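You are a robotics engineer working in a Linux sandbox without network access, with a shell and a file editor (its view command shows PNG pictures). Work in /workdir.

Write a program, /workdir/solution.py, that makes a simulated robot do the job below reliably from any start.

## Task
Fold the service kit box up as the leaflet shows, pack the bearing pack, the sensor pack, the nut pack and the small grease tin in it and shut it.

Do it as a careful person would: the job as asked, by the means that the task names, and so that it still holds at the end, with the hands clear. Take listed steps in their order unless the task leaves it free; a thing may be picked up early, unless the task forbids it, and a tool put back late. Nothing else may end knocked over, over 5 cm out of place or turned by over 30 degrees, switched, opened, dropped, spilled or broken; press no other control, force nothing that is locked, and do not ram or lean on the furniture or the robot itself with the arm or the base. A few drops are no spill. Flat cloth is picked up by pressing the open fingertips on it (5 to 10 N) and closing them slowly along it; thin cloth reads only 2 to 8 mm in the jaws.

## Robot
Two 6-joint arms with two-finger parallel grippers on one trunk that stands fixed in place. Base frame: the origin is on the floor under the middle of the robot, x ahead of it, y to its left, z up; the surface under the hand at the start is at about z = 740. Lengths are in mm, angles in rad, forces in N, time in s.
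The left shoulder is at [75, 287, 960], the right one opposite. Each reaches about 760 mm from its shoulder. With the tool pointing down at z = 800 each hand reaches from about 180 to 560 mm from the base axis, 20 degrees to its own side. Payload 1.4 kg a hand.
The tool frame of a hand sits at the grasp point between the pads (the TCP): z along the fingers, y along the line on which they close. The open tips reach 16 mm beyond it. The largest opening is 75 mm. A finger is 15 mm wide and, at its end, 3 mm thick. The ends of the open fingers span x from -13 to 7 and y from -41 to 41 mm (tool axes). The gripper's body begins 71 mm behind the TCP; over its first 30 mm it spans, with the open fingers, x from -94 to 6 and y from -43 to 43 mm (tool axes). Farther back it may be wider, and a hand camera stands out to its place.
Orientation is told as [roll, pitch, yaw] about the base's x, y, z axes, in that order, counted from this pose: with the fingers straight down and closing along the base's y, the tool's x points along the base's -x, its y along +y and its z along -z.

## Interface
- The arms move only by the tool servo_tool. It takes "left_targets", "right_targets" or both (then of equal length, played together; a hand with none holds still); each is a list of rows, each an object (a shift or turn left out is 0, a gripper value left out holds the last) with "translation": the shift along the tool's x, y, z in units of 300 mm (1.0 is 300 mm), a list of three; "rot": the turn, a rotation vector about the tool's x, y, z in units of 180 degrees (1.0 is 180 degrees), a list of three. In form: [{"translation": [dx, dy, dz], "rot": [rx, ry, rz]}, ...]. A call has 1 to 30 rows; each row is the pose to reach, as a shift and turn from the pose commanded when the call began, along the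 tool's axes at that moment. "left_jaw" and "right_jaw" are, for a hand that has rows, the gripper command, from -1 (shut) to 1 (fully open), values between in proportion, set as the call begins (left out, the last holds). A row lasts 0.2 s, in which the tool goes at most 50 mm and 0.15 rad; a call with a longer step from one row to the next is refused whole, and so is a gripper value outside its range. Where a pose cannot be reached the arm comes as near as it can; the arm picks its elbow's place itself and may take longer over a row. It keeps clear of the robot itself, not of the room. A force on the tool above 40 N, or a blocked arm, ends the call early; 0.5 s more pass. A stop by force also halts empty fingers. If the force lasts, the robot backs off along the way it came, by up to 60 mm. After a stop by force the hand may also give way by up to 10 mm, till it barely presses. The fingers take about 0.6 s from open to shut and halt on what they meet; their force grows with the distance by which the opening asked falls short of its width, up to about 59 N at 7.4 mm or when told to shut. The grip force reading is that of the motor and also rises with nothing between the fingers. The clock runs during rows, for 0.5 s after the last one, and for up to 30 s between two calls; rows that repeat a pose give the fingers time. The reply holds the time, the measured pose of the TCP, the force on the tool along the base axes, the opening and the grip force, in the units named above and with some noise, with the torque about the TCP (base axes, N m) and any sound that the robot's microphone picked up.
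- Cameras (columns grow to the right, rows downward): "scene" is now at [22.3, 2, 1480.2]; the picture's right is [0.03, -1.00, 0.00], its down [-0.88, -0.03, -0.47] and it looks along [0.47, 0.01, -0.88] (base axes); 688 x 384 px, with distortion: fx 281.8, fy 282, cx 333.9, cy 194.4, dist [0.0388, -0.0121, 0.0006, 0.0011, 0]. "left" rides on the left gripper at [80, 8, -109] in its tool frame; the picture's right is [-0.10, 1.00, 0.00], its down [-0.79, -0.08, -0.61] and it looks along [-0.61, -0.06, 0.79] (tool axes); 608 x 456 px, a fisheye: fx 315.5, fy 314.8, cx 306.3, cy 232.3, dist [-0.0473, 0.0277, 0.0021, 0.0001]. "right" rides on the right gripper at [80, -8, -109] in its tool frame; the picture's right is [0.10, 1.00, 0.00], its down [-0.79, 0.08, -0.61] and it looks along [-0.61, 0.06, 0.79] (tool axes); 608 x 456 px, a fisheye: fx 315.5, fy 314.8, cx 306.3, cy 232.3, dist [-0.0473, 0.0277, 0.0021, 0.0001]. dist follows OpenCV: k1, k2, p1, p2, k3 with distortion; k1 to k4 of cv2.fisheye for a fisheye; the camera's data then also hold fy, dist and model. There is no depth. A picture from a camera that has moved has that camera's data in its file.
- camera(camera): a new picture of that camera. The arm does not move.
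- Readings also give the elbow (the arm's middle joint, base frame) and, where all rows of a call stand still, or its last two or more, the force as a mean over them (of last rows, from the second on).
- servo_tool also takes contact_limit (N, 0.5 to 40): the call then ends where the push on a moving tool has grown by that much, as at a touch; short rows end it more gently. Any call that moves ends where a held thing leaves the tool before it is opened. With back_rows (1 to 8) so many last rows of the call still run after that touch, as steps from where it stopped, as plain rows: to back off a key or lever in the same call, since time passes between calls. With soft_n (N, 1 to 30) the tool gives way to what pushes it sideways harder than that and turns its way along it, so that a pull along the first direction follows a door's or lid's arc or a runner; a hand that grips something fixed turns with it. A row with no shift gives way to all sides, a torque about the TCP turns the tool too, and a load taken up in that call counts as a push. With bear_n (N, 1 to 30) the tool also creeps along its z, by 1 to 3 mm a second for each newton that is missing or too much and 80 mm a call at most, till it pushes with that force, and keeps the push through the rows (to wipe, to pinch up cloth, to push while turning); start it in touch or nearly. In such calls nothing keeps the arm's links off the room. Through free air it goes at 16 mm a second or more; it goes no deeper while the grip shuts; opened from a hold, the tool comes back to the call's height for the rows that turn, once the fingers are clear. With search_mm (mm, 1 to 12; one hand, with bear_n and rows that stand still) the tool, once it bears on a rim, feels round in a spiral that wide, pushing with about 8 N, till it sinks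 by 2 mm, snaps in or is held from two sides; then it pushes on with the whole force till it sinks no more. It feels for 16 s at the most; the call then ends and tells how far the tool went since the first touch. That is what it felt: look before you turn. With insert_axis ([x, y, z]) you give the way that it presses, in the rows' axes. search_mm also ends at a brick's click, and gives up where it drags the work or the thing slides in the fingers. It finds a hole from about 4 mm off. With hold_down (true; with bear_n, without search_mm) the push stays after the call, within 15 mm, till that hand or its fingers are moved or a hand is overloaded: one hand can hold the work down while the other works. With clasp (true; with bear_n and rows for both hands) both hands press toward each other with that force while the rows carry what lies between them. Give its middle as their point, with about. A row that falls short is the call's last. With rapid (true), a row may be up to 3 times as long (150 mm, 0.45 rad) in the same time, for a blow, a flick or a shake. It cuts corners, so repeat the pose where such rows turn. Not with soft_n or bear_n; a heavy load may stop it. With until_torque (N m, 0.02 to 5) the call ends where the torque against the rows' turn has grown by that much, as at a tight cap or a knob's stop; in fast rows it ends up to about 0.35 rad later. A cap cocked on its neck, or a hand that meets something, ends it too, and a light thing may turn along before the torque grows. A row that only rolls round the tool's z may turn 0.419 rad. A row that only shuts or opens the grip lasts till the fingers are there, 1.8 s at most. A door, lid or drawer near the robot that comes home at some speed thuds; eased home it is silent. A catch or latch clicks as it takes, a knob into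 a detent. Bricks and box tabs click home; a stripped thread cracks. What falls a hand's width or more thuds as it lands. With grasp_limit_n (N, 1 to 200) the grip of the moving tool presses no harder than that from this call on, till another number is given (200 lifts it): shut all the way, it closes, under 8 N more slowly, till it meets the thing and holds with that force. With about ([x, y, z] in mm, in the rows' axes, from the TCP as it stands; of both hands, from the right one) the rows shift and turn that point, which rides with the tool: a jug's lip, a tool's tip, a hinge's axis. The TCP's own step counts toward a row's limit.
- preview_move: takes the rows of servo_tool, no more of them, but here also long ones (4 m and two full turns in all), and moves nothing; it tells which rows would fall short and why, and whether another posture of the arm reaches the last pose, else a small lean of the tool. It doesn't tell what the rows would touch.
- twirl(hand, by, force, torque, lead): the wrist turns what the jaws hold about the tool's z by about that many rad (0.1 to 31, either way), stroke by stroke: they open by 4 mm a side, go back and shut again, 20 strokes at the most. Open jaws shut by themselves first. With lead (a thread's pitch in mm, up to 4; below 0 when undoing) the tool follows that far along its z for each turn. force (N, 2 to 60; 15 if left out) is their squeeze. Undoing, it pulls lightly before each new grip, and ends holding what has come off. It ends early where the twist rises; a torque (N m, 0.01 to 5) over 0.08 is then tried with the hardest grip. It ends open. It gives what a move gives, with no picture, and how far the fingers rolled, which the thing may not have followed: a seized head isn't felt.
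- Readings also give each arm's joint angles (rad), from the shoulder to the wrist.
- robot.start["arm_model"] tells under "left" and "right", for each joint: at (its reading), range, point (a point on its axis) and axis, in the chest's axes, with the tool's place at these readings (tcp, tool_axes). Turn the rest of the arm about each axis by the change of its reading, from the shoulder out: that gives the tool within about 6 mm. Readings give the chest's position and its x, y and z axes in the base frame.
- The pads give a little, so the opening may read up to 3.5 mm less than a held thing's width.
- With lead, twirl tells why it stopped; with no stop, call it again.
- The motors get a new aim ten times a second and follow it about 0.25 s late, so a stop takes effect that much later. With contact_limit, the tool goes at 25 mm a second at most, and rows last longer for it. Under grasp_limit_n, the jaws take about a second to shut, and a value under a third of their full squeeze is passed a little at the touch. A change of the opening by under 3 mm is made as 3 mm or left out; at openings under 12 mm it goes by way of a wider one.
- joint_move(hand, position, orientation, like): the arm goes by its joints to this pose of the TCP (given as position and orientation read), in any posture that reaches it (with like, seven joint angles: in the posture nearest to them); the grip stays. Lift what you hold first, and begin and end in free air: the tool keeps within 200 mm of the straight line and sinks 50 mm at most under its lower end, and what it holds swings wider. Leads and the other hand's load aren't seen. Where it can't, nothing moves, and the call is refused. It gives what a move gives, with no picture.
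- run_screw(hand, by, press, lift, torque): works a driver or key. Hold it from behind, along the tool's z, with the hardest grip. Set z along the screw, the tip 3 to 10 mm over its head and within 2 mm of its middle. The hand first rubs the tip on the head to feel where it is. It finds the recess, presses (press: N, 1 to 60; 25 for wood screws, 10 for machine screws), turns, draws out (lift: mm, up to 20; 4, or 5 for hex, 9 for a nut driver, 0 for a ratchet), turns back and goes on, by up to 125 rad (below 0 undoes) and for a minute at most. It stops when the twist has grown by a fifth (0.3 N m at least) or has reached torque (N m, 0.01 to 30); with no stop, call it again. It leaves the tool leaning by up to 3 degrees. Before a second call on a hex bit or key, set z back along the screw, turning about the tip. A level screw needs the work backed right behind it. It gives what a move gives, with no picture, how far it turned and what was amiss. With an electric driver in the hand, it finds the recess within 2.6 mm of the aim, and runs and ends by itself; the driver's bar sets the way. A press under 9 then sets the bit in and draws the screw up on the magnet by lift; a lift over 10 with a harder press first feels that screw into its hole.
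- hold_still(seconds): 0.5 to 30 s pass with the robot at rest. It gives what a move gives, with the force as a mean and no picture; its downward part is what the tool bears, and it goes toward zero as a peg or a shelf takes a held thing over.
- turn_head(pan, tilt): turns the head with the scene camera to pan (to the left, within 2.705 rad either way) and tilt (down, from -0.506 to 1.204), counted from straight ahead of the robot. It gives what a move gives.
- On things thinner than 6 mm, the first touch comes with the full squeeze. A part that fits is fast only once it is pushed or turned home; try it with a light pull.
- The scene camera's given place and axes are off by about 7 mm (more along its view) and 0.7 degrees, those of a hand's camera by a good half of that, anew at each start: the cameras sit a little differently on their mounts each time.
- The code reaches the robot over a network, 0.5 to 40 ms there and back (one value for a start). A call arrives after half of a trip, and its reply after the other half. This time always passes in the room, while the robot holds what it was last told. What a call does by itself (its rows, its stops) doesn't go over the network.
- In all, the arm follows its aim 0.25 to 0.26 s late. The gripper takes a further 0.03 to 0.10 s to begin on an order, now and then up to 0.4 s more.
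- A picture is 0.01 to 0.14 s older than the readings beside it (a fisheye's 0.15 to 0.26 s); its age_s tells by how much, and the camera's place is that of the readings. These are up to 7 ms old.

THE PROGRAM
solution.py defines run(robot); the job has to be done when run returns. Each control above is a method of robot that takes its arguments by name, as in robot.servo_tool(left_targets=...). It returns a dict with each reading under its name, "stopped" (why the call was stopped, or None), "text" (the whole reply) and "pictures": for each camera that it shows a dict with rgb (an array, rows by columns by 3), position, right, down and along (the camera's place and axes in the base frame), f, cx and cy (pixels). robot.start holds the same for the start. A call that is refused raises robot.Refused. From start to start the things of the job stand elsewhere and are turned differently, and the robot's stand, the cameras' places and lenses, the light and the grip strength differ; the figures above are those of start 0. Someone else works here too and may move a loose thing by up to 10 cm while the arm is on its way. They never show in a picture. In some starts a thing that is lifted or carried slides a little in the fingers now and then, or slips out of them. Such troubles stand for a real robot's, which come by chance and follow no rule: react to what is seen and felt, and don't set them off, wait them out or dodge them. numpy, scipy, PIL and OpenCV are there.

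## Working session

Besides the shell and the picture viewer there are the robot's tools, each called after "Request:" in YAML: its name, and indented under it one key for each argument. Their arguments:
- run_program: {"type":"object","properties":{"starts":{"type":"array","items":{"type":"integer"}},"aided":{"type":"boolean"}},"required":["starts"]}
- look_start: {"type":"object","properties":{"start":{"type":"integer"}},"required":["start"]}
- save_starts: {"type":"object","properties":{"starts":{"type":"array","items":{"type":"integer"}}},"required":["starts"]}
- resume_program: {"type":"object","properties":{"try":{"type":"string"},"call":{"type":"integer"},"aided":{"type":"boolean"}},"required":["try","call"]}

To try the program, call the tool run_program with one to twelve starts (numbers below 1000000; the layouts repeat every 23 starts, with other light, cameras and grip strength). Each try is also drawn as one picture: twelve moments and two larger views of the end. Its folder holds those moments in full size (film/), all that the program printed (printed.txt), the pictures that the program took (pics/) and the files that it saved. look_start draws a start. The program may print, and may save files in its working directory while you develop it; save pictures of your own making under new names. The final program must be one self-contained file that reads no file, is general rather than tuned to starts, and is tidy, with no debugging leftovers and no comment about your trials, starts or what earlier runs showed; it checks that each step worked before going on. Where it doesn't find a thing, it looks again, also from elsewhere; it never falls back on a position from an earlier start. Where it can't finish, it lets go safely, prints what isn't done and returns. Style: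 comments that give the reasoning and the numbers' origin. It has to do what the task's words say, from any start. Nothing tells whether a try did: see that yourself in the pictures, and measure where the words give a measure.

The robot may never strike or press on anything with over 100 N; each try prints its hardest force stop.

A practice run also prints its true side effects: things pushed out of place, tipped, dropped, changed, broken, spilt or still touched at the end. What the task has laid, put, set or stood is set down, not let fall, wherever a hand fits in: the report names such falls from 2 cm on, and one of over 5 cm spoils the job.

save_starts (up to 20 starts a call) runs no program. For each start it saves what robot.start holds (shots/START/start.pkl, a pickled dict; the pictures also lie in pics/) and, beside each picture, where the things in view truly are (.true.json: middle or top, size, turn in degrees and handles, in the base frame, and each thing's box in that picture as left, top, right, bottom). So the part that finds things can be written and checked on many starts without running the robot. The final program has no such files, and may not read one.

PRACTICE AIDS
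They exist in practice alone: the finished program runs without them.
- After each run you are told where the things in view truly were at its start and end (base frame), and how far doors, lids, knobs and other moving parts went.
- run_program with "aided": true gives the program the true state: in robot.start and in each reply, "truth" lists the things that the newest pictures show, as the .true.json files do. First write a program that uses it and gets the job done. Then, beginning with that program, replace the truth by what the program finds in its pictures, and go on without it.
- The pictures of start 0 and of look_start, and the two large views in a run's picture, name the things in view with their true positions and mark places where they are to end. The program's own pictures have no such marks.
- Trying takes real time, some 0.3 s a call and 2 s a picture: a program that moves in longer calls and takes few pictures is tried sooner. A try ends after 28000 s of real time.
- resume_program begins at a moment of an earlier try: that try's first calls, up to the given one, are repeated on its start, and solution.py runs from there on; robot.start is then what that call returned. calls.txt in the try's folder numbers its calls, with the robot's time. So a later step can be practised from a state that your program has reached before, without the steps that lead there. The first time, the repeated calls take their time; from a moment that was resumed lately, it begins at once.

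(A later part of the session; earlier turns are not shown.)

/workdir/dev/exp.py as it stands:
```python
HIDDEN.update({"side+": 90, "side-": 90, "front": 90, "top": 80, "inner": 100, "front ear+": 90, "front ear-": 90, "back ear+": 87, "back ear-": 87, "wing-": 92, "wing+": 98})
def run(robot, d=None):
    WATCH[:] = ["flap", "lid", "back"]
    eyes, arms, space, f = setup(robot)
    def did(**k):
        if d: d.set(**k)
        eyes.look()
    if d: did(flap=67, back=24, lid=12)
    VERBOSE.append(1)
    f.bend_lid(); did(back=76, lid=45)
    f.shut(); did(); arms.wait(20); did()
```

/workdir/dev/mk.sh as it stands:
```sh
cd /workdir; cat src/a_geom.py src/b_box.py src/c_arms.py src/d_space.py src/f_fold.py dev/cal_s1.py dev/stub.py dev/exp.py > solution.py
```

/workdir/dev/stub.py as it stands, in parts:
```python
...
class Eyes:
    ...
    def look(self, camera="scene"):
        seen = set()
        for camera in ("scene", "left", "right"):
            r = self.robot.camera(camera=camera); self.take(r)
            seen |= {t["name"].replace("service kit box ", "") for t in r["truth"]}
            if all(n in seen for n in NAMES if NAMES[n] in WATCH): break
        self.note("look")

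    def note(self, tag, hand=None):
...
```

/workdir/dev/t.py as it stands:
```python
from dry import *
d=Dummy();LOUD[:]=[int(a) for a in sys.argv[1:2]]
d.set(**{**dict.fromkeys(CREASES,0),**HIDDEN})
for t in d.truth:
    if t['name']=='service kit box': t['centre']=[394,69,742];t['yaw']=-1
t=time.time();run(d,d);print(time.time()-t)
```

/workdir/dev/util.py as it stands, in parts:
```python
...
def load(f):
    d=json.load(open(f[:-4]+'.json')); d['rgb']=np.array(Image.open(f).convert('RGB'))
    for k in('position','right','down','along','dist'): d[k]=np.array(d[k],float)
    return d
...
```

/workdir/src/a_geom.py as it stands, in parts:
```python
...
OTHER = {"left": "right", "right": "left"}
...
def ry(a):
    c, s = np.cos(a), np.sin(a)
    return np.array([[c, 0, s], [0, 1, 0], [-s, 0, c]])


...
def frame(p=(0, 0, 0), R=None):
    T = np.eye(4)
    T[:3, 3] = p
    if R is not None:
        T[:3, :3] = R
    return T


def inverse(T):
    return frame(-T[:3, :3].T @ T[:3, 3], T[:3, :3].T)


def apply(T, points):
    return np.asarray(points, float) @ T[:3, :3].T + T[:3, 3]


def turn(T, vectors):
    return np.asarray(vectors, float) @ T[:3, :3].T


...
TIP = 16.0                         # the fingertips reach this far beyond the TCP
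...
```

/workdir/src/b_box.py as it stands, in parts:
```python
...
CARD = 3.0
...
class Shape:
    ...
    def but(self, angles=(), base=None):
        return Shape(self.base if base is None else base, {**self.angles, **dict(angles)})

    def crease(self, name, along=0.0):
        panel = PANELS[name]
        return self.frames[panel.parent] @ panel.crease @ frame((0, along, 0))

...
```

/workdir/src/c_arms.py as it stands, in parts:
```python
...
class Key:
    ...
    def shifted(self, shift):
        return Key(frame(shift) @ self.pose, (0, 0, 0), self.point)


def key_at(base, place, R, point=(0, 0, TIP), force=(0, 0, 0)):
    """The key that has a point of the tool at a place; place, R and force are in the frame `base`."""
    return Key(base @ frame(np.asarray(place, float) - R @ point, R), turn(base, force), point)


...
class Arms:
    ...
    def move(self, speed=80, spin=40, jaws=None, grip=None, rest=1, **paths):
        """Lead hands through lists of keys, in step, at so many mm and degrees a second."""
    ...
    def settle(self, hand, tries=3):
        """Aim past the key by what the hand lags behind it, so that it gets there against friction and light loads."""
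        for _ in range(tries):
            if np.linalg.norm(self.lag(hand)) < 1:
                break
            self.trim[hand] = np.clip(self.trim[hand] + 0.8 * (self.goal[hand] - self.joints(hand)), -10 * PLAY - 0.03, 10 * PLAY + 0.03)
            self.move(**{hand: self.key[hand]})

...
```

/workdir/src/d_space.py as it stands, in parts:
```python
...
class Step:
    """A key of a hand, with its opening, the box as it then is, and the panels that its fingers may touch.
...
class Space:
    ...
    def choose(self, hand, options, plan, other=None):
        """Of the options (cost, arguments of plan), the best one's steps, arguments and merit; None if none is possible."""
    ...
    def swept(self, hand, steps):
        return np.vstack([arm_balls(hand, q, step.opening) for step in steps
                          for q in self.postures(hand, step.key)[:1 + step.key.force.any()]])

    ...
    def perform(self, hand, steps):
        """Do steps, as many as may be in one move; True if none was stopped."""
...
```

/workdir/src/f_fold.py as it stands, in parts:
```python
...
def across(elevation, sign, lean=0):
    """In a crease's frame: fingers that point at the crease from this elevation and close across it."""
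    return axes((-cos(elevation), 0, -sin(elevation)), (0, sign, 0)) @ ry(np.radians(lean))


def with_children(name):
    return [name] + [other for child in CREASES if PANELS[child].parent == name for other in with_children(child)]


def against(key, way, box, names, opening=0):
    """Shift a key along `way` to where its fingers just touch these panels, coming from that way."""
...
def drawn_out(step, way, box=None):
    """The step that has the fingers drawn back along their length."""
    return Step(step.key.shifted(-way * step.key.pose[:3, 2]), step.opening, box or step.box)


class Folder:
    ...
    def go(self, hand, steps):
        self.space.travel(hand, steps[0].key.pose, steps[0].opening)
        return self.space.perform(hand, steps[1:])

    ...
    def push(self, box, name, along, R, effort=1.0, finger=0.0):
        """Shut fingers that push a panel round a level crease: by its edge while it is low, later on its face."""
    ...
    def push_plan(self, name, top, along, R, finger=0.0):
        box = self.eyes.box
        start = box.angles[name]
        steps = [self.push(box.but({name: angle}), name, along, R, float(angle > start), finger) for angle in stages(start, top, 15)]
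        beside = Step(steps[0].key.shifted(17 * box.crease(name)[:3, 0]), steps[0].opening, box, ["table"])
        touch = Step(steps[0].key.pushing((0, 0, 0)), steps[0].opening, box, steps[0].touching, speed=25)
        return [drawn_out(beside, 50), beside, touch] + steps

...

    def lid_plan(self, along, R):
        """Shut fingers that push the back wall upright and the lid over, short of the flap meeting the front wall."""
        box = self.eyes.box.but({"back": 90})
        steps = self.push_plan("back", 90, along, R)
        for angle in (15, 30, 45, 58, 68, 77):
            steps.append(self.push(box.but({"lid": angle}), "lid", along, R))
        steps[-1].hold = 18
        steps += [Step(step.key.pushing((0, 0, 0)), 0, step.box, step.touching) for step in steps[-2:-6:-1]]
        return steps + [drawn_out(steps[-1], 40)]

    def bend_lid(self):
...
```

```bash
cd /workdir; python3 - <<'E'
s=open('src/f_fold.py').read()
a=s.index('    def lid_plan')
s=s[:a]+'''    def lid_plan(self, sign, lean):
        """Open fingers: the leading one pushes the lid over, and the other comes to stand behind the back wall."""
        box, half = self.eyes.box.but({"back": 90}), 35
        C = box.crease("back")

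        def tilted(tilt):
            return C[:3, :3] @ across(90 - tilt, sign, lean)

        def step(angle, tilt=None, press=0.0):
            shape = box.but({"lid": angle, "flap": box.angles["flap"] if angle < 65 else 100})
            lid = shape.crease("lid") @ frame(R=ry(-np.radians(angle)))
            point, radius = (-6 * np.sign(lean), -sign * half, TIP), 55
            if tilt is None:
                # The rear fingertip stays 2 mm behind the wall and 18 mm under the hinge.
                rear = apply(inverse(lid), apply(shape.crease("lid"), (-18, 0, -CARD / 2 - 2)))
                radius = rear[0] + np.sqrt(4 * half ** 2 - (rear[2] + CARD / 2) ** 2)
                tilt = 90 - angle + np.degrees(np.arcsin((rear[2] + CARD / 2) / (2 * half)))
            key = key_at(np.eye(4), apply(lid, (radius, 0, -CARD / 2)), tilted(tilt), point, press * lid[:3, 2])
            return Step(key, 2 * half, shape, ["lid", "back"], speed=35, exact=not press)

        steps = self.push_plan("back", 90, 0, tilted(32), -sign * half)
        steps += [self.push(box.but({"lid": max(box.angles["lid"], 15)}), "lid", 0, tilted(32), 1.0, -sign * half)]
        steps += [step(30, 32), step(45, 36), step(58), step(76), step(90), step(90, press=8), step(90)]
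        return steps + [drawn_out(steps[-1], 100)]

    def tuck_plan(self, along, sign, lean):
        """Shut fingertips on the flap's face draw the lid down, and bend the flap in before it meets the front wall."""
        box = self.eyes.box
        back, start = box.angles["back"], box.angles["flap"]
        high = 180 - back - box.angles["lid"]

        def step(slope, angle, dip, radius=33):
            shape = box.but({"back": 88, "lid": 92 - slope, "flap": angle}) if slope < high else box
            F = shape.crease("flap", along) @ frame(R=ry(-np.radians(angle)))
            R = box.crease("front")[:3, :3] @ across(dip, sign, lean)
            key = against(key_at(np.eye(4), apply(F, (radius, 0, 0)), R), -F[:3, 2], shape, ["flap"])
            return Step(key, 0, shape, ["flap", "lid"] + with_children("front"), speed=20, exact=True)

        steps = [step(high, start, 45), step(28, start + 9, 45), step(26, 85, 42), step(24, 95, 38), step(21, 104, 34),
                 step(17, 104, 34, 31), step(13, 102, 34, 27)]
        away = Step(steps[-1].key.shifted(turn(box.base, (0, -22, 6))), 0, steps[-1].box, ["flap"])
        return [drawn_out(steps[0], 50), drawn_out(steps[0], 10)] + steps + [away, drawn_out(away, 50)]

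    def shut(self):
        space, hand = self.space, "left"
        other = OTHER[hand]
        options = [(abs(lean) / 3, (sign, lean)) for sign in (1, -1) for lean in (0, -12, 12, -24, 24)]
        steps, arguments, merit = space.choose(hand, options, self.lid_plan)
        early, late = steps[:-5], steps[-5:]
        options = [(abs(lean) / 2 + abs(along) / 10 + abs(elevation - 42), (along, sign, lean, elevation, [step.box for step in early[-2:]]))
                   for along in (0, -30, 30) for sign in (1, -1) for lean in (0, -15, 15) for elevation in (42, 35)]
        holding, a, m = space.choose(other, options, self.corner_plan, space.swept(hand, early[-3:]))
        self.go(other, holding[:-2])
        self.go(hand, early)
        space.perform(other, holding[-2:])
        self.eyes.look()
        if self.eyes.box.angles["lid"] < 30: self.eyes.box = early[-1].box  # DEV
        options = [(abs(lean) / 2 + abs(along) / 10, (along, sign, lean)) for along in (0, -20, 20) for sign in (1, -1) for lean in (0, -15, 15)]
        tuck, b, n = space.choose(other, options, self.tuck_plan, space.swept(hand, early[-1:] + late[:1]))
        print(arguments, merit, a[:4], m, b, n)  # DEV
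        self.go(other, tuck[:2])
        for step in tuck[2:-2]:
            space.perform(other, [step])
            self.arms.settle(hand)
        space.perform(hand, late[:1])
        space.perform(other, tuck[-2:])
        self.eyes.look()
        if self.eyes.box.angles["flap"] < 75: return  # DEV
        space.perform(hand, late[1:3])
        self.eyes.note("home", hand)  # DEV
        space.perform(hand, late[3:])
'''
open('src/f_fold.py','w').write(s)
e=open('dev/exp.py').read()
e=e.replace("    f.bend_lid(); did(back=76, lid=45)\n","")
open('dev/exp.py','w').write(e)
E
sh dev/mk.sh; cd dev; python3 t.py 3 2>&1 | tail -22 | cut -c1-200
```

```text
look 0s 394,69,-1,0| s-=90 s+=90 fe-=90 fe+=90 be-=87 be+=87 f=90 t=80 i=100 w-=92 w+=98
look 0s 394,69,-1,0| s-=90 s+=90 fe-=90 fe+=90 be-=87 be+=87 f=90 t=80 i=100 b=24 l=12 fl=67 w-=92 w+=98
exact 29s 394,69,-1,0| b=24 l=12 fl=67 | l [ -0.1  50.5 100.4] want [ -0.   50.5 100.6] rot [0. 0. 0.] F [-0.4 -1.  -0.7] w 70.0 0.1
exact 31s 394,69,-1,0| b=24 l=12 fl=67 | l [-0.1 38.7 92.3] want [ 0.  38.9 92.2] rot [-0.1  0.  -0. ] F [-0.4 -1.  -0.7] w 70.0 0.1
exact 33s 394,69,-1,0| b=24 l=12 fl=67 | l [ 0.3 30.6 83.1] want [ 0.  30.1 83.1] rot [-0.   0.   0.1] F [-0.4 -1.  -0.7] w 70.0 0.1
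look 35s 394,69,-1,0| s-=90 s+=90 fe-=90 fe+=90 be-=87 be+=87 f=90 t=80 i=100 b=24 l=12 fl=67 w-=92 w+=98
(1, -12) 34.56572058460527 (0, -1, 0, 42) 38.623002553411034 (0, -1, 0) 32.848077530122055
exact 41s 394,69,-1,0| b=24 l=12 fl=67 | r [ -0.1 -72.6 110.3] want [ -0.  -72.6 110.5] rot [-0.  0. -0.] F [ 0.2 -0.8 -0.3] w 0.0 0.1
exact 44s 394,69,-1,0| b=24 l=12 fl=67 | r [ -0.3 -71.2  95.6] want [ -0.  -71.   95.8] rot [-0.  0. -0.] F [ 0.2 -0.8 -0.3] w 0.0 0.1
exact 46s 394,69,-1,0| b=24 l=12 fl=67 | r [  0.3 -69.   87.7] want [  0.  -68.6  87.5] rot [ 0.1  0.  -0.1] F [ 0.2 -0.8 -0.3] w 0.0 0.1
exact 47s 394,69,-1,0| b=24 l=12 fl=67 | r [  0.3 -65.3  80. ] want [ -0.  -64.9  79.8] rot [ 0.1  0.  -0. ] F [ 0.2 -0.8 -0.3] w 0.0 0.1
exact 48s 394,69,-1,0| b=24 l=12 fl=67 | r [  0.3 -61.8  71.1] want [ -0.  -61.4  70.9] rot [ 0.1  0.  -0. ] F [ 0.2 -0.8 -0.3] w 0.0 0.1
exact 50s 394,69,-1,0| b=24 l=12 fl=67 | r [  0.3 -63.   63. ] want [ -0.  -62.4  63.2] rot [ 0.1 -0.4  0.2] F [ 0.2 -0.8 -0.3] w 0.0 0.1
exact 51s 394,69,-1,0| b=24 l=12 fl=67 | r [  0.3 -64.6  57.1] want [ -0.  -63.9  57.4] rot [ 0.1 -0.5  0.3] F [ 0.2 -0.8 -0.3] w 0.0 0.1
exact 54s 394,69,-1,0| b=24 l=12 fl=67 | l [ 0.2 18.9 68.5] want [-0.  19.  68.1] rot [ 0. -0. -0.] F [-0.4 -1.  -0.7] w 70.0 0.1
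look 56s 394,69,-1,0| s-=90 s+=90 fe-=90 fe+=90 be-=87 be+=87 f=90 t=80 i=100 b=24 l=12 fl=67 w-=92 w+=98
look 56s 394,69,-1,0| s-=90 s+=90 fe-=90 fe+=90 be-=87 be+=87 f=90 t=80 i=100 b=24 l=12 fl=67 w-=92 w+=98
look 76s 394,69,-1,0| s-=90 s+=90 fe-=90 fe+=90 be-=87 be+=87 f=90 t=80 i=100 b=24 l=12 fl=67 w-=92 w+=98
0.31472206115722656
```

Request:
resume_program:
  try: "055_start1"
  call: 261
  aided: true

```text
start 1: the program ran to its end; ended at 973 s after 69 calls; force stops 0; side effects: kit box lid is still touched; picture: runs/059_start1/film.png
truly, at the start (base frame, mm): service kit box middle [389.0, 69.0, 741.0], turned -3.0 degrees; bearing pack middle [422.0, -259.0, 749.0], turned 171.0 degrees; service kit box inside top [389.0, 71.0, 743.0], turned -3.0 degrees; sensor pack middle [522.0, -142.0, 749.0], turned 13.0 degrees; nut pack middle [259.0, -225.0, 749.0], turned 166.0 degrees; small grease tin middle [281.0, -153.0, 749.0], turned -7.0 degrees; service kit box left side middle [272.0, 75.0, 741.0], turned to 0.0 degrees (shut 90.0, open 0.0); service kit box left front ear middle [267.0, -28.0, 741.0], turned to -0.0 degrees (shut 90.0, open 0.0); service kit box left back ear middle [277.0, 176.0, 741.0], turned to 0.0 degrees (shut 90.0, open 0.0); service kit box front wall middle [384.0, -33.0, 741.0], turned to -0.0 degrees (shut 90.0, open 0.0); service kit box wall top middle [383.0, -62.0, 741.0], turned to -0.0 degrees (shut 90.0, open 0.0); service kit box back wall middle [394.0, 171.0, 741.0], turned to -0.0 degrees (shut 90.0, open 0.0); service kit box inner wall middle [382.0, -90.0, 741.0], turned to -0.0 degrees (shut 90.0, open 0.0); service kit box left lid wing middle [292.0, 276.0, 741.0], turned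 to 0.0 degrees (shut 90.0, open 0.0); service kit box right side middle [506.0, 64.0, 741.0], turned to 0.0 degrees (shut 90.0, open 0.0); service kit box right front ear middle [501.0, -39.0, 741.0], turned to -0.0 degrees (shut 90.0, open 0.0)
truly, at the end (base frame, mm): service kit box middle [396.0, 59.0, 741.0], turned -1.0 degrees; bearing pack middle [422.0, -259.0, 749.0], turned 171.0 degrees; service kit box inside top [396.0, 60.0, 743.0], turned -1.0 degrees; sensor pack middle [522.0, -142.0, 749.0], turned 13.0 degrees; nut pack middle [259.0, -225.0, 749.0], turned 166.0 degrees; small grease tin middle [281.0, -153.0, 749.0], turned -7.0 degrees; service kit box back wall middle [397.0, 135.0, 767.0], turned to 90.5 degrees (shut 90.0, open 0.0); service kit box lid middle [396.0, 65.0, 809.0], turned to 76.1 degrees (shut 90.0, open 0.0); service kit box lid flap middle [395.0, -20.0, 812.0], turned to 55.3 degrees (shut 90.0, open 0.0); service kit box right back ear middle [461.0, 131.0, 768.0], turned to 90.1 degrees (shut 90.0, open 0.0); service kit box wall top middle [395.0, -15.0, 793.0], turned to 79.1 degrees (shut 90.0, open 0.0); service kit box left back ear middle [334.0, 133.0, 768.0], turned to 90.1 degrees (shut 90.0, open 0.0); service kit box front wall middle [395.0, -18.0, 767.0], turned to 89.5 degrees (shut 90.0, open 0.0); service kit box inner wall middle [395.0, -11.0, 769.0], turned to 99.9 degrees (shut 90.0, open 0.0); service kit box right lid wing middle [480.0, 56.0, 791.0], turned to 97.6 degrees (shut 90.0, open 0.0); service kit box left lid wing middle [310.0, 59.0, 791.0], turned to 92.4 degrees (shut 90.0, open 0.0)
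truly, parts that move: service kit box left side turns from 90 (shut) to 0 (open) degrees: 0 at the start, 0 to 88.7 on the way, 88.7 at the end; service kit box left front ear turns from 90 (shut) to 0 (open) degrees: -0 at the start, -0 to 89.6 on the way, 89.6 at the end; service kit box left back ear turns from 90 (shut) to 0 (open) degrees: 0 at the start, 0 to 90.1 on the way, 90.1 at the end; service kit box front wall turns from 90 (shut) to 0 (open) degrees: -0 at the start, -0 to 89.6 on the way, 89.5 at the end; service kit box wall top turns from 90 (shut) to 0 (open) degrees: -0 at the start, -0 to 79.1 on the way, 79.1 at the end; service kit box back wall turns from 90 (shut) to 0 (open) degrees: -0 at the start, -0 to 90.5 on the way, 90.5 at the end; service kit box inner wall turns from 90 (shut) to 0 (open) degrees: -0 at the start, -0 to 99.9 on the way, 99.9 at the end; service kit box left lid wing turns from 90 (shut) to 0 (open) degrees: 0 at the start, 0 to 92.4 on the way, 92.4 at the end
look 875s 394,65,-1,0| s-=89 s+=89 fe-=90 be-=88 be+=88 f=90 t=79 i=100 b=24 fl=67
exact 904s 393,65,-1,0| b=90 l=30 fl=67 | l [  0.1  51.7 100.1] want [  0.   50.5 100.6] rot [ 0.2 -0.2  0.1] F [0.1 0.6 1.4] w 69.9 0.0
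exact 908s 393,65,-1,0| b=90 l=44 fl=67 | l [-0.4 39.2 91.3] want [ 0.  38.9 92.2] rot [-0.   0.1 -0.1] F [-0.8  1.   1.7] w 69.9 0.1
exact 912s 393,65,-1,0| b=90 l=59 fl=67 | l [-0.  30.3 81.2] want [ 0.  30.1 83.1] rot [-0.1  0.2  0. ] F [-0.   1.3  2.4] w 69.9 0.0
look 914s 393,65,-1,0| s-=89 s+=89 fe-=90 be-=90 be+=90 f=90 t=79 i=100 b=90 l=59 fl=67 w-=92 w+=98
(1, 0) 38.10554112979116 (0, -1, 0, 42) 38.62368653520801 (0, -1, 0) 32.884938868086806
exact 921s 393,65,-1,0| b=90 l=59 fl=68 | r [ -1.  -74.2 106.7] want [  0.  -74.2 107.3] rot [-0.1  0.2  0.1] F [ 0.8 -0.7 -0.2] w 0.0 33.9
exact 928s 393,65,-1,0| b=90 l=60 fl=81 | r [ -0.7 -70.6  95.2] want [ -0.  -71.   95.8] rot [-0.1  0.3  0. ] F [-0.8 -1.1  0.9] w 0.0 34.3
exact 933s 394,65,-1,0| b=89 l=64 fl=86 | r [  0.2 -69.1  86.7] want [  0.  -68.6  87.5] rot [ 0.   0.4 -0.2] F [-1.1 -0.6  1.1] w 0.0 34.0
exact 939s 394,65,-1,0| b=88 l=62 fl=69 | r [ -0.6 -65.5  77.8] want [  0.  -64.9  79.8] rot [-0.1  0.3 -0.1] F [-0.5 -0.3  0.2] w 0.0 33.8
exact 940s 394,65,-1,0| b=88 l=62 fl=69 | r [ -0.4 -60.9  71. ] want [  0.  -61.4  70.9] rot [-0.1  0.1  0.3] F [-0.   0.5 -0.2] w 0.0 34.4
exact 944s 394,65,-1,0| b=88 l=62 fl=69 | r [  0.8 -61.9  62.4] want [  0.  -62.4  63.2] rot [ 0.2  0.1 -0.1] F [ 0.9 -0.5  0.8] w 0.0 34.4
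exact 946s 394,65,-1,0| b=88 l=62 fl=69 | r [ -0.3 -63.3  57.6] want [  0.  -63.9  57.4] rot [ 0.1 -0.   0. ] F [0.5 0.5 0.4] w 0.0 34.2
exact 950s 395,61,-1,0| b=90 l=66 fl=63 | l [ 2.3 19.  75.9] want [ 1.  19.  68.1] rot [-0.6 -0.   0.1] F [-0.9  7.  10.8] w 69.8 0.1
look 952s 396,59,-1,0| s-=89 s+=89 fe-=90 be-=90 be+=90 f=90 t=79 i=100 b=90 l=76 fl=55 w-=92 w+=98
look 952s 396,59,-1,0| s-=89 s+=89 fe-=90 be-=90 be+=90 f=90 t=79 i=100 b=90 l=76 fl=55 w-=92 w+=98
look 973s 396,59,-1,0| s-=89 s+=89 fe-=90 be-=90 be+=90 f=90 t=79 i=100 b=90 l=76 fl=55 w-=92 w+=98
```

```bash
cd /workdir; python3 - <<'E'
s=open('src/f_fold.py').read()
s=s.replace("step(58), step(76), step(90), step(90, press=8), step(90)]","step(58), step(65), step(69), step(73), step(77), step(83), step(90), step(90, press=8), step(90)]")
s=s.replace("if angle < 65 else 100})","if angle < 66 else 100})")
s=s.replace("def step(slope, angle, dip, radius=33):","def step(slope, angle, dip, radius=30):")
s=s.replace('''shape = box.but({"back": 88, "lid": 92 - slope, "flap": angle}) if slope < high else box''','''shape = box.but({"back": 89, "lid": 91 - slope, "flap": angle}) if angle > start else box''')
s=s.replace('''[step(high, start, 45), step(28, start + 9, 45), step(26, 85, 42), step(24, 95, 38), step(21, 104, 34),
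                 step(17, 104, 34, 31), step(13, 102, 34, 27)]''','''[step(high, start, 42), step(high, 85, 38), step(high, 104, 34), step(21, 104, 34), step(17, 104, 34), step(13, 102, 34, 27)]''')
s=s.replace("early, late = steps[:-5], steps[-5:]","early, late = steps[:-9], steps[-9:]")
s=s.replace('''        self.eyes.look()
        if self.eyes.box.angles["lid"] < 30: self.eyes.box = early[-1].box  # DEV''','''        space.perform(hand, late[:1])
        self.eyes.look()
        if self.eyes.box.angles["lid"] < 30: self.eyes.box = late[0].box  # DEV''')
s=s.replace("space.swept(hand, early[-1:] + late[:1]))","space.swept(hand, late[:4]))")
s=s.replace('''        self.go(other, tuck[:2])
        for step in tuck[2:-2]:
            space.perform(other, [step])
            self.arms.settle(hand)
        space.perform(hand, late[:1])
''','''        self.go(other, tuck[:5])
        for lid, finger in zip(late[1:4], tuck[5:8]):
            self.arms.move(20, **{hand: lid.key, other: finger.key})
            self.arms.settle(hand)
            self.arms.settle(other)
            self.eyes.note("in", other)  # DEV
        space.perform(hand, late[4:5])
''')
s=s.replace("space.perform(hand, late[1:3])","space.perform(hand, late[5:7])").replace("space.perform(hand, late[3:])","space.perform(hand, late[7:])")
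open('src/f_fold.py','w').write(s)
E
sh dev/mk.sh; cd dev; python3 t.py 3 2>&1 | tail -14 | cut -c1-200
```

```text
exact 38s 394,69,-1,0| b=24 l=12 fl=67 | l [ 0.2 25.3 78.1] want [-0.  25.4 77.8] rot [ 0. -0. -0.] F [-0.4 -1.  -0.7] w 70.0 0.1
look 38s 394,69,-1,0| s-=90 s+=90 fe-=90 fe+=90 be-=87 be+=87 f=90 t=80 i=100 b=24 l=12 fl=67 w-=92 w+=98
(1, -12) 34.56572058460527 (0, -1, 0, 42) 38.623002553411034 (0, -1, 0) 32.945218953682684
exact 43s 394,69,-1,0| b=24 l=12 fl=67 | r [  0.3 -75.9  93.5] want [  0.  -76.3  93.8] rot [-0. -0. -0.] F [ 0.2 -0.8 -0.3] w 0.0 0.1
exact 46s 394,69,-1,0| b=24 l=12 fl=67 | r [ -0.2 -68.6  87.4] want [ -0.  -68.5  87.5] rot [-0.  0.  0.] F [ 0.2 -0.8 -0.3] w 0.0 0.1
exact 47s 394,69,-1,0| b=24 l=12 fl=67 | r [ -0.6 -59.6  83.5] want [  0.  -59.9  83.6] rot [-0.   0.   0.1] F [ 0.2 -0.8 -0.3] w 0.0 0.1
in 50s 394,69,-1,0| b=24 l=12 fl=67 | r [  0.4 -62.4  73.8] want [ -0.  -61.9  73.9] rot [ 0.  -0.1  0. ] F [ 0.2 -0.8 -0.3] w 0.0 0.1
in 51s 394,69,-1,0| b=24 l=12 fl=67 | r [  0.4 -63.7  64.1] want [ -0.  -63.2  64.2] rot [ 0.  -0.1  0. ] F [ 0.2 -0.8 -0.3] w 0.0 0.1
in 52s 394,69,-1,0| b=24 l=12 fl=67 | r [  0.4 -65.3  57.3] want [ -0.  -64.8  57.4] rot [ 0.  -0.1  0. ] F [ 0.2 -0.8 -0.3] w 0.0 0.1
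exact 55s 394,69,-1,0| b=24 l=12 fl=67 | l [-0.1 15.6 61. ] want [ 0.  15.6 61.2] rot [ 0.  0. -0.] F [-0.4 -1.  -0.7] w 70.0 0.1
look 57s 394,69,-1,0| s-=90 s+=90 fe-=90 fe+=90 be-=87 be+=87 f=90 t=80 i=100 b=24 l=12 fl=67 w-=92 w+=98
look 57s 394,69,-1,0| s-=90 s+=90 fe-=90 fe+=90 be-=87 be+=87 f=90 t=80 i=100 b=24 l=12 fl=67 w-=92 w+=98
look 77s 394,69,-1,0| s-=90 s+=90 fe-=90 fe+=90 be-=87 be+=87 f=90 t=80 i=100 b=24 l=12 fl=67 w-=92 w+=98
0.3419198989868164
```

Request:
resume_program:
  try: "055_start1"
  call: 261
  aided: true

```text
start 1: the program ran to its end; ended at 979 s after 71 calls; force stops 0; side effects: none; picture: runs/060_start1/film.png
truly, at the start (base frame, mm): service kit box middle [389.0, 69.0, 741.0], turned -3.0 degrees; bearing pack middle [422.0, -259.0, 749.0], turned 171.0 degrees; service kit box inside top [389.0, 71.0, 743.0], turned -3.0 degrees; sensor pack middle [522.0, -142.0, 749.0], turned 13.0 degrees; nut pack middle [259.0, -225.0, 749.0], turned 166.0 degrees; small grease tin middle [281.0, -153.0, 749.0], turned -7.0 degrees; service kit box left side middle [272.0, 75.0, 741.0], turned to 0.0 degrees (shut 90.0, open 0.0); service kit box left front ear middle [267.0, -28.0, 741.0], turned to -0.0 degrees (shut 90.0, open 0.0); service kit box left back ear middle [277.0, 176.0, 741.0], turned to 0.0 degrees (shut 90.0, open 0.0); service kit box front wall middle [384.0, -33.0, 741.0], turned to -0.0 degrees (shut 90.0, open 0.0); service kit box wall top middle [383.0, -62.0, 741.0], turned to -0.0 degrees (shut 90.0, open 0.0); service kit box back wall middle [394.0, 171.0, 741.0], turned to -0.0 degrees (shut 90.0, open 0.0); service kit box inner wall middle [382.0, -90.0, 741.0], turned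 to -0.0 degrees (shut 90.0, open 0.0); service kit box left lid wing middle [292.0, 276.0, 741.0], turned to 0.0 degrees (shut 90.0, open 0.0); service kit box right side middle [506.0, 64.0, 741.0], turned to 0.0 degrees (shut 90.0, open 0.0); service kit box right front ear middle [501.0, -39.0, 741.0], turned to -0.0 degrees (shut 90.0, open 0.0)
truly, at the end (base frame, mm): service kit box middle [393.0, 59.0, 742.0], turned -1.0 degrees; bearing pack middle [422.0, -259.0, 749.0], turned 171.0 degrees; service kit box inside top [393.0, 61.0, 743.0], turned -1.0 degrees; sensor pack middle [522.0, -142.0, 749.0], turned 13.0 degrees; nut pack middle [259.0, -225.0, 749.0], turned 166.0 degrees; small grease tin middle [281.0, -153.0, 749.0], turned -7.0 degrees; service kit box wall top middle [392.0, -14.0, 793.0], turned to 79.1 degrees (shut 90.0, open 0.0); service kit box front wall middle [392.0, -18.0, 767.0], turned to 89.6 degrees (shut 90.0, open 0.0); service kit box inner wall middle [392.0, -11.0, 769.0], turned to 99.9 degrees (shut 90.0, open 0.0); service kit box lid flap middle [392.0, -6.0, 767.0], turned to 85.8 degrees (shut 90.0, open 0.0); service kit box left front ear middle [329.0, -14.0, 767.0], turned to 89.6 degrees (shut 90.0, open 0.0); service kit box back wall middle [394.0, 137.0, 767.0], turned to 87.7 degrees (shut 90.0, open 0.0); service kit box lid middle [393.0, 66.0, 790.0], turned to 94.0 degrees (shut 90.0, open 0.0); service kit box left back ear middle [330.0, 133.0, 767.0], turned to 89.5 degrees (shut 90.0, open 0.0); service kit box right back ear middle [457.0, 132.0, 767.0], turned to 89.5 degrees (shut 90.0, open 0.0); service kit box left lid wing middle [306.0, 65.0, 771.0], turned to 92.4 degrees (shut 90.0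, open 0.0)
truly, parts that move: service kit box left side turns from 90 (shut) to 0 (open) degrees: 0 at the start, 0 to 88.7 on the way, 88.7 at the end; service kit box left front ear turns from 90 (shut) to 0 (open) degrees: -0 at the start, -0 to 89.6 on the way, 89.6 at the end; service kit box left back ear turns from 90 (shut) to 0 (open) degrees: 0 at the start, 0 to 93.3 on the way, 89.5 at the end; service kit box front wall turns from 90 (shut) to 0 (open) degrees: -0 at the start, -0 to 89.6 on the way, 89.6 at the end; service kit box wall top turns from 90 (shut) to 0 (open) degrees: -0 at the start, -0 to 79.1 on the way, 79.1 at the end; service kit box back wall turns from 90 (shut) to 0 (open) degrees: -0 at the start, -0 to 90.6 on the way, 87.7 at the end; service kit box inner wall turns from 90 (shut) to 0 (open) degrees: -0 at the start, -0 to 99.9 on the way, 99.9 at the end; service kit box left lid wing turns from 90 (shut) to 0 (open) degrees: 0 at the start, 0 to 92.4 on the way, 92.4 at the end
look 875s 394,65,-1,0| s-=89 s+=89 fe-=90 be-=88 be+=88 f=90 t=79 i=100 b=24 fl=67
exact 904s 394,65,-1,0| b=90 l=30 fl=67 | l [  0.1  50.3 100.5] want [  0.   50.5 100.6] rot [-0.1 -0.3 -0.2] F [1.3 1.  2.2] w 69.9 0.2
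exact 907s 394,65,-1,0| b=90 l=44 fl=67 | l [ 0.1 39.3 92. ] want [ 0.  38.9 92.2] rot [-0.  -0.   0.1] F [-1.   1.7  2.2] w 69.9 0.4
exact 911s 394,65,-1,0| b=90 l=58 fl=67 | l [ 0.4 30.5 81.9] want [ 0.  30.1 83.1] rot [-0.  -0.1  0. ] F [1.9 0.4 1.6] w 70.1 0.2
exact 917s 393,59,-1,0| b=90 l=60 fl=67 | l [-0.7 24.3 80.1] want [ 0.  25.4 77.8] rot [ 0.2  0.1 -0.1] F [-0.7  1.1  2.6] w 69.9 0.2
look 917s 393,59,-1,0| s-=89 s+=89 fe-=90 be-=90 be+=90 f=90 t=79 i=100 b=90 l=60 fl=67 w-=92 w+=98
(1, 0) 38.10554112979116 (0, -1, 0, 42) 38.62368653520801 (0, -1, 0) 32.83254907563958
exact 923s 393,59,-1,0| b=90 l=60 fl=67 | r [  0.1 -72.7 106.4] want [  0. -73. 106.] rot [-0.2  0.1  0. ] F [-0.7 -0.7 -0.2] w 0.0 34.1
exact 925s 393,59,-1,0| b=90 l=60 fl=84 | r [  0.2 -65.4  99.6] want [  0.  -65.1  99. ] rot [-0.2  0.2 -0.3] F [-0.2 -0.5  1.8] w 0.0 34.1
exact 928s 393,59,-1,0| b=90 l=60 fl=101 | r [ -0.2 -57.5  93.8] want [  0.  -56.8  94.5] rot [0.1 0.  0. ] F [ 0.4 -2.5  1. ] w 0.0 34.2
in 932s 393,59,-1,0| b=89 l=69 fl=100 | r [  0.2 -62.   73.7] want [ -0.  -61.9  73.9] rot [-0.1 -0.2  0.3] F [-0.2 -1.4  1.2] w 0.0 34.0
in 939s 393,59,-1,0| b=88 l=76 fl=98 | r [  0.3 -63.6  64.2] want [  0.  -63.2  64.2] rot [0.2 0.1 0. ] F [-1.  -2.1  1. ] w 0.0 33.8
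in 943s 393,59,-1,0| b=87 l=81 fl=93 | r [ -0.5 -64.7  57.3] want [  0.  -64.8  57.4] rot [0.1 0.4 0. ] F [ 0.  -0.8  0.6] w 0.0 34.1
exact 945s 393,59,-1,0| b=87 l=86 fl=92 | l [ 1.3 21.5 60.6] want [ 0.9 21.6 61.2] rot [0.3 0.3 0.2] F [0.3 0.5 1.5] w 69.9 0.1
look 947s 393,59,-1,0| s-=89 s+=89 fe-=90 be-=90 be+=89 f=90 t=79 i=100 b=87 l=86 fl=92 w-=92 w+=98
exact 950s 393,59,-1,0| b=91 l=90 fl=91 | l [ 1.5 18.1 53.8] want [ 0.9 19.  53.7] rot [ 0.1 -0.   0.2] F [-0.1  1.2  1.9] w 69.9 0.1
home 952s 393,59,-1,0| b=90 l=92 fl=88 | l [ 1.8 19.7 49.4] want [ 0.9 19.  53.7] rot [ 0.6 -0.4 -0. ] F [0.1 0.2 9.2] w 70.1 1.5
exact 956s 393,59,-1,0| b=89 l=94 fl=86 | l [-0.5 18.9 52.4] want [ 0.9 19.  53.7] rot [ 0.2  0.2 -0. ] F [-0.9 -0.3  0.3] w 69.9 0.0
look 958s 393,59,-1,0| s-=89 s+=89 fe-=90 be-=90 be+=90 f=90 t=79 i=100 b=88 l=94 fl=86 w-=92 w+=98
look 978s 393,59,-1,0| s-=89 s+=89 fe-=90 be-=90 be+=90 f=90 t=79 i=100 b=88 l=94 fl=86 w-=92 w+=98
```

```bash
cd /workdir; mkdir -p keep; cp -r src keep/src_060; grep -l -i "drag\|slide" runs/*/printed.txt; grep -i -h "drag\|slide" runs/*/printed.txt | head -20 | cut -c1-200; cat dev/lay.py; python3 -c "
import json
t=json.load(open('truth_pose.json'))
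print({k:[round(x) for x in v] for k,v in t.items()} if isinstance(t,dict) else t)"
```

```text
runs/010_start1/printed.txt
runs/012_start1/printed.txt
drag t=10.7 box [389.0, 69.0, 741.0] -3.0 0 |  | l tip [ 2.4 34.2  4.8] lag [40.3 -4.2 -9.3] F [-11.1   5.8  22.4] w 0.0 | r tip [ -30.2 -321.2  236.5] lag [-0.   0.1 -0. ] F [0.7 0.1 0.1] w 75.0
drag t=10.5 box [389.0, 69.0, 741.0] -3.0 0 |  | l tip [ 0.2 33.   5.5] lag [32.9 -2.9 -0.9] F [-7.2  1.9 11.5] w 0.0
from util import *
exec(open('../src/a_geom.py').read());exec(open('../src/b_box.py').read())
tp=json.load(open('../truth_pose.json'))
ims=[]
for s in range(23):
    p=load(f'../shots/{s}/pics/000_scene.png');tr=json.load(open(f'../shots/{s}/pics/000_scene.true.json'))
    k=2.6
    xs=np.arange(900,100,-k);ys=np.arange(760,-560,-k)
    X,Y=np.meshgrid(xs,ys,indexing='ij');uv=proj(p,pose(p),np.stack([X,Y,0*X+740],-1)).astype(np.float32)
    im=cv2.remap(p['rgb'],uv[...,0],uv[...,1],cv2.INTER_LINEAR)
    px=lambda P:np.int32(np.c_[(760-P[:,1])/k,(900-P[:,0])/k])
    S=Shape(on_table(*tp[s]),dict.fromkeys(CREASES,0))
    for n in PANELS: cv2.polylines(im,[px(S.corners(n))],True,(255,255,0),1)
    things=tr['things'] if isinstance(tr,dict) else tr
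    o=''
    for t in things:
        if 'box' not in t['name']:
            c=t.get('centre') or t.get('top');o+=f" | {t['name'][:7]} {c[0]:.0f},{c[1]:.0f}"
            cv2.circle(im,tuple(px(np.array([c]))[0].tolist()),12,(255,0,255),1)
    for y in(300,-300): cv2.circle(im,tuple(px(np.array([[60,y]]))[0].tolist()),int(560/k),(0,255,255),1)
    cv2.putText(im,str(s),(5,20),0,.7,(255,0,0),2)
    ims.append(im);print(s,np.round(tp[s][:2]),round(np.degrees(tp[s][2])),o)
montage(ims[:12],3,'../pics/layA.png');montage(ims[12:],3,'../pics/layB.png')
[[415.41776472099974, 150.88648519699555, 0.25219064139549596], [389.0989631938183, 69.1849919966303, -0.046922180622870284], [471.71653742199027, 181.73819664115493, -0.5514261842829238], [485.59006061520483, 263.36467264907805, -0.4226401397058947], [428.28738428074007, 187.8781570102688, 0.22173450385029128], [427.2215043491872, 171.2834949418239, -0.1775078344714363], [351.987507287327, 118.56198150272151, -0.40257795313894223], [470.50913407502173, 299.27586031048344, 2.627781040800441], [389.64804107596285, 287.341592227521, 0.25454981965611845], [444.6070584662968, 126.42827339885545, 0.16595481422198186], [504.28984287215553, 282.28472881775315, 0.03541406738542449], [328.9436468675602, 132.8371065669866, 0.08636355661365755], [425.9419265044577, 206.45152542727473, 0.17753102302084242], [493.77439891602404, 168.51683093699447, 0.10697003432905389], [474.3154365590158, 154.0007979098253, 0.33188217627279976], [554.7038174607645, 145.69961859764422, 0.6492485412676282], [425.14496416164883, 211.20416974102716, -0.2359445412419122], [365.66355943029316, 372.32123785911494, 0.5840750600122196], [402.1041375376911, 145.37675296589185, -0.6218371982809252], [446.7306718977781, 258.7403959231315, 0.04696427598061212], [484.90927518811145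, 267.9613474465787, 0.5550806901526114], [474.8661698166013, 178.45625196666717, 0.41924345436537425], [494.14596609171963, 103.89745944579211, 0.5754423878109295]]
```

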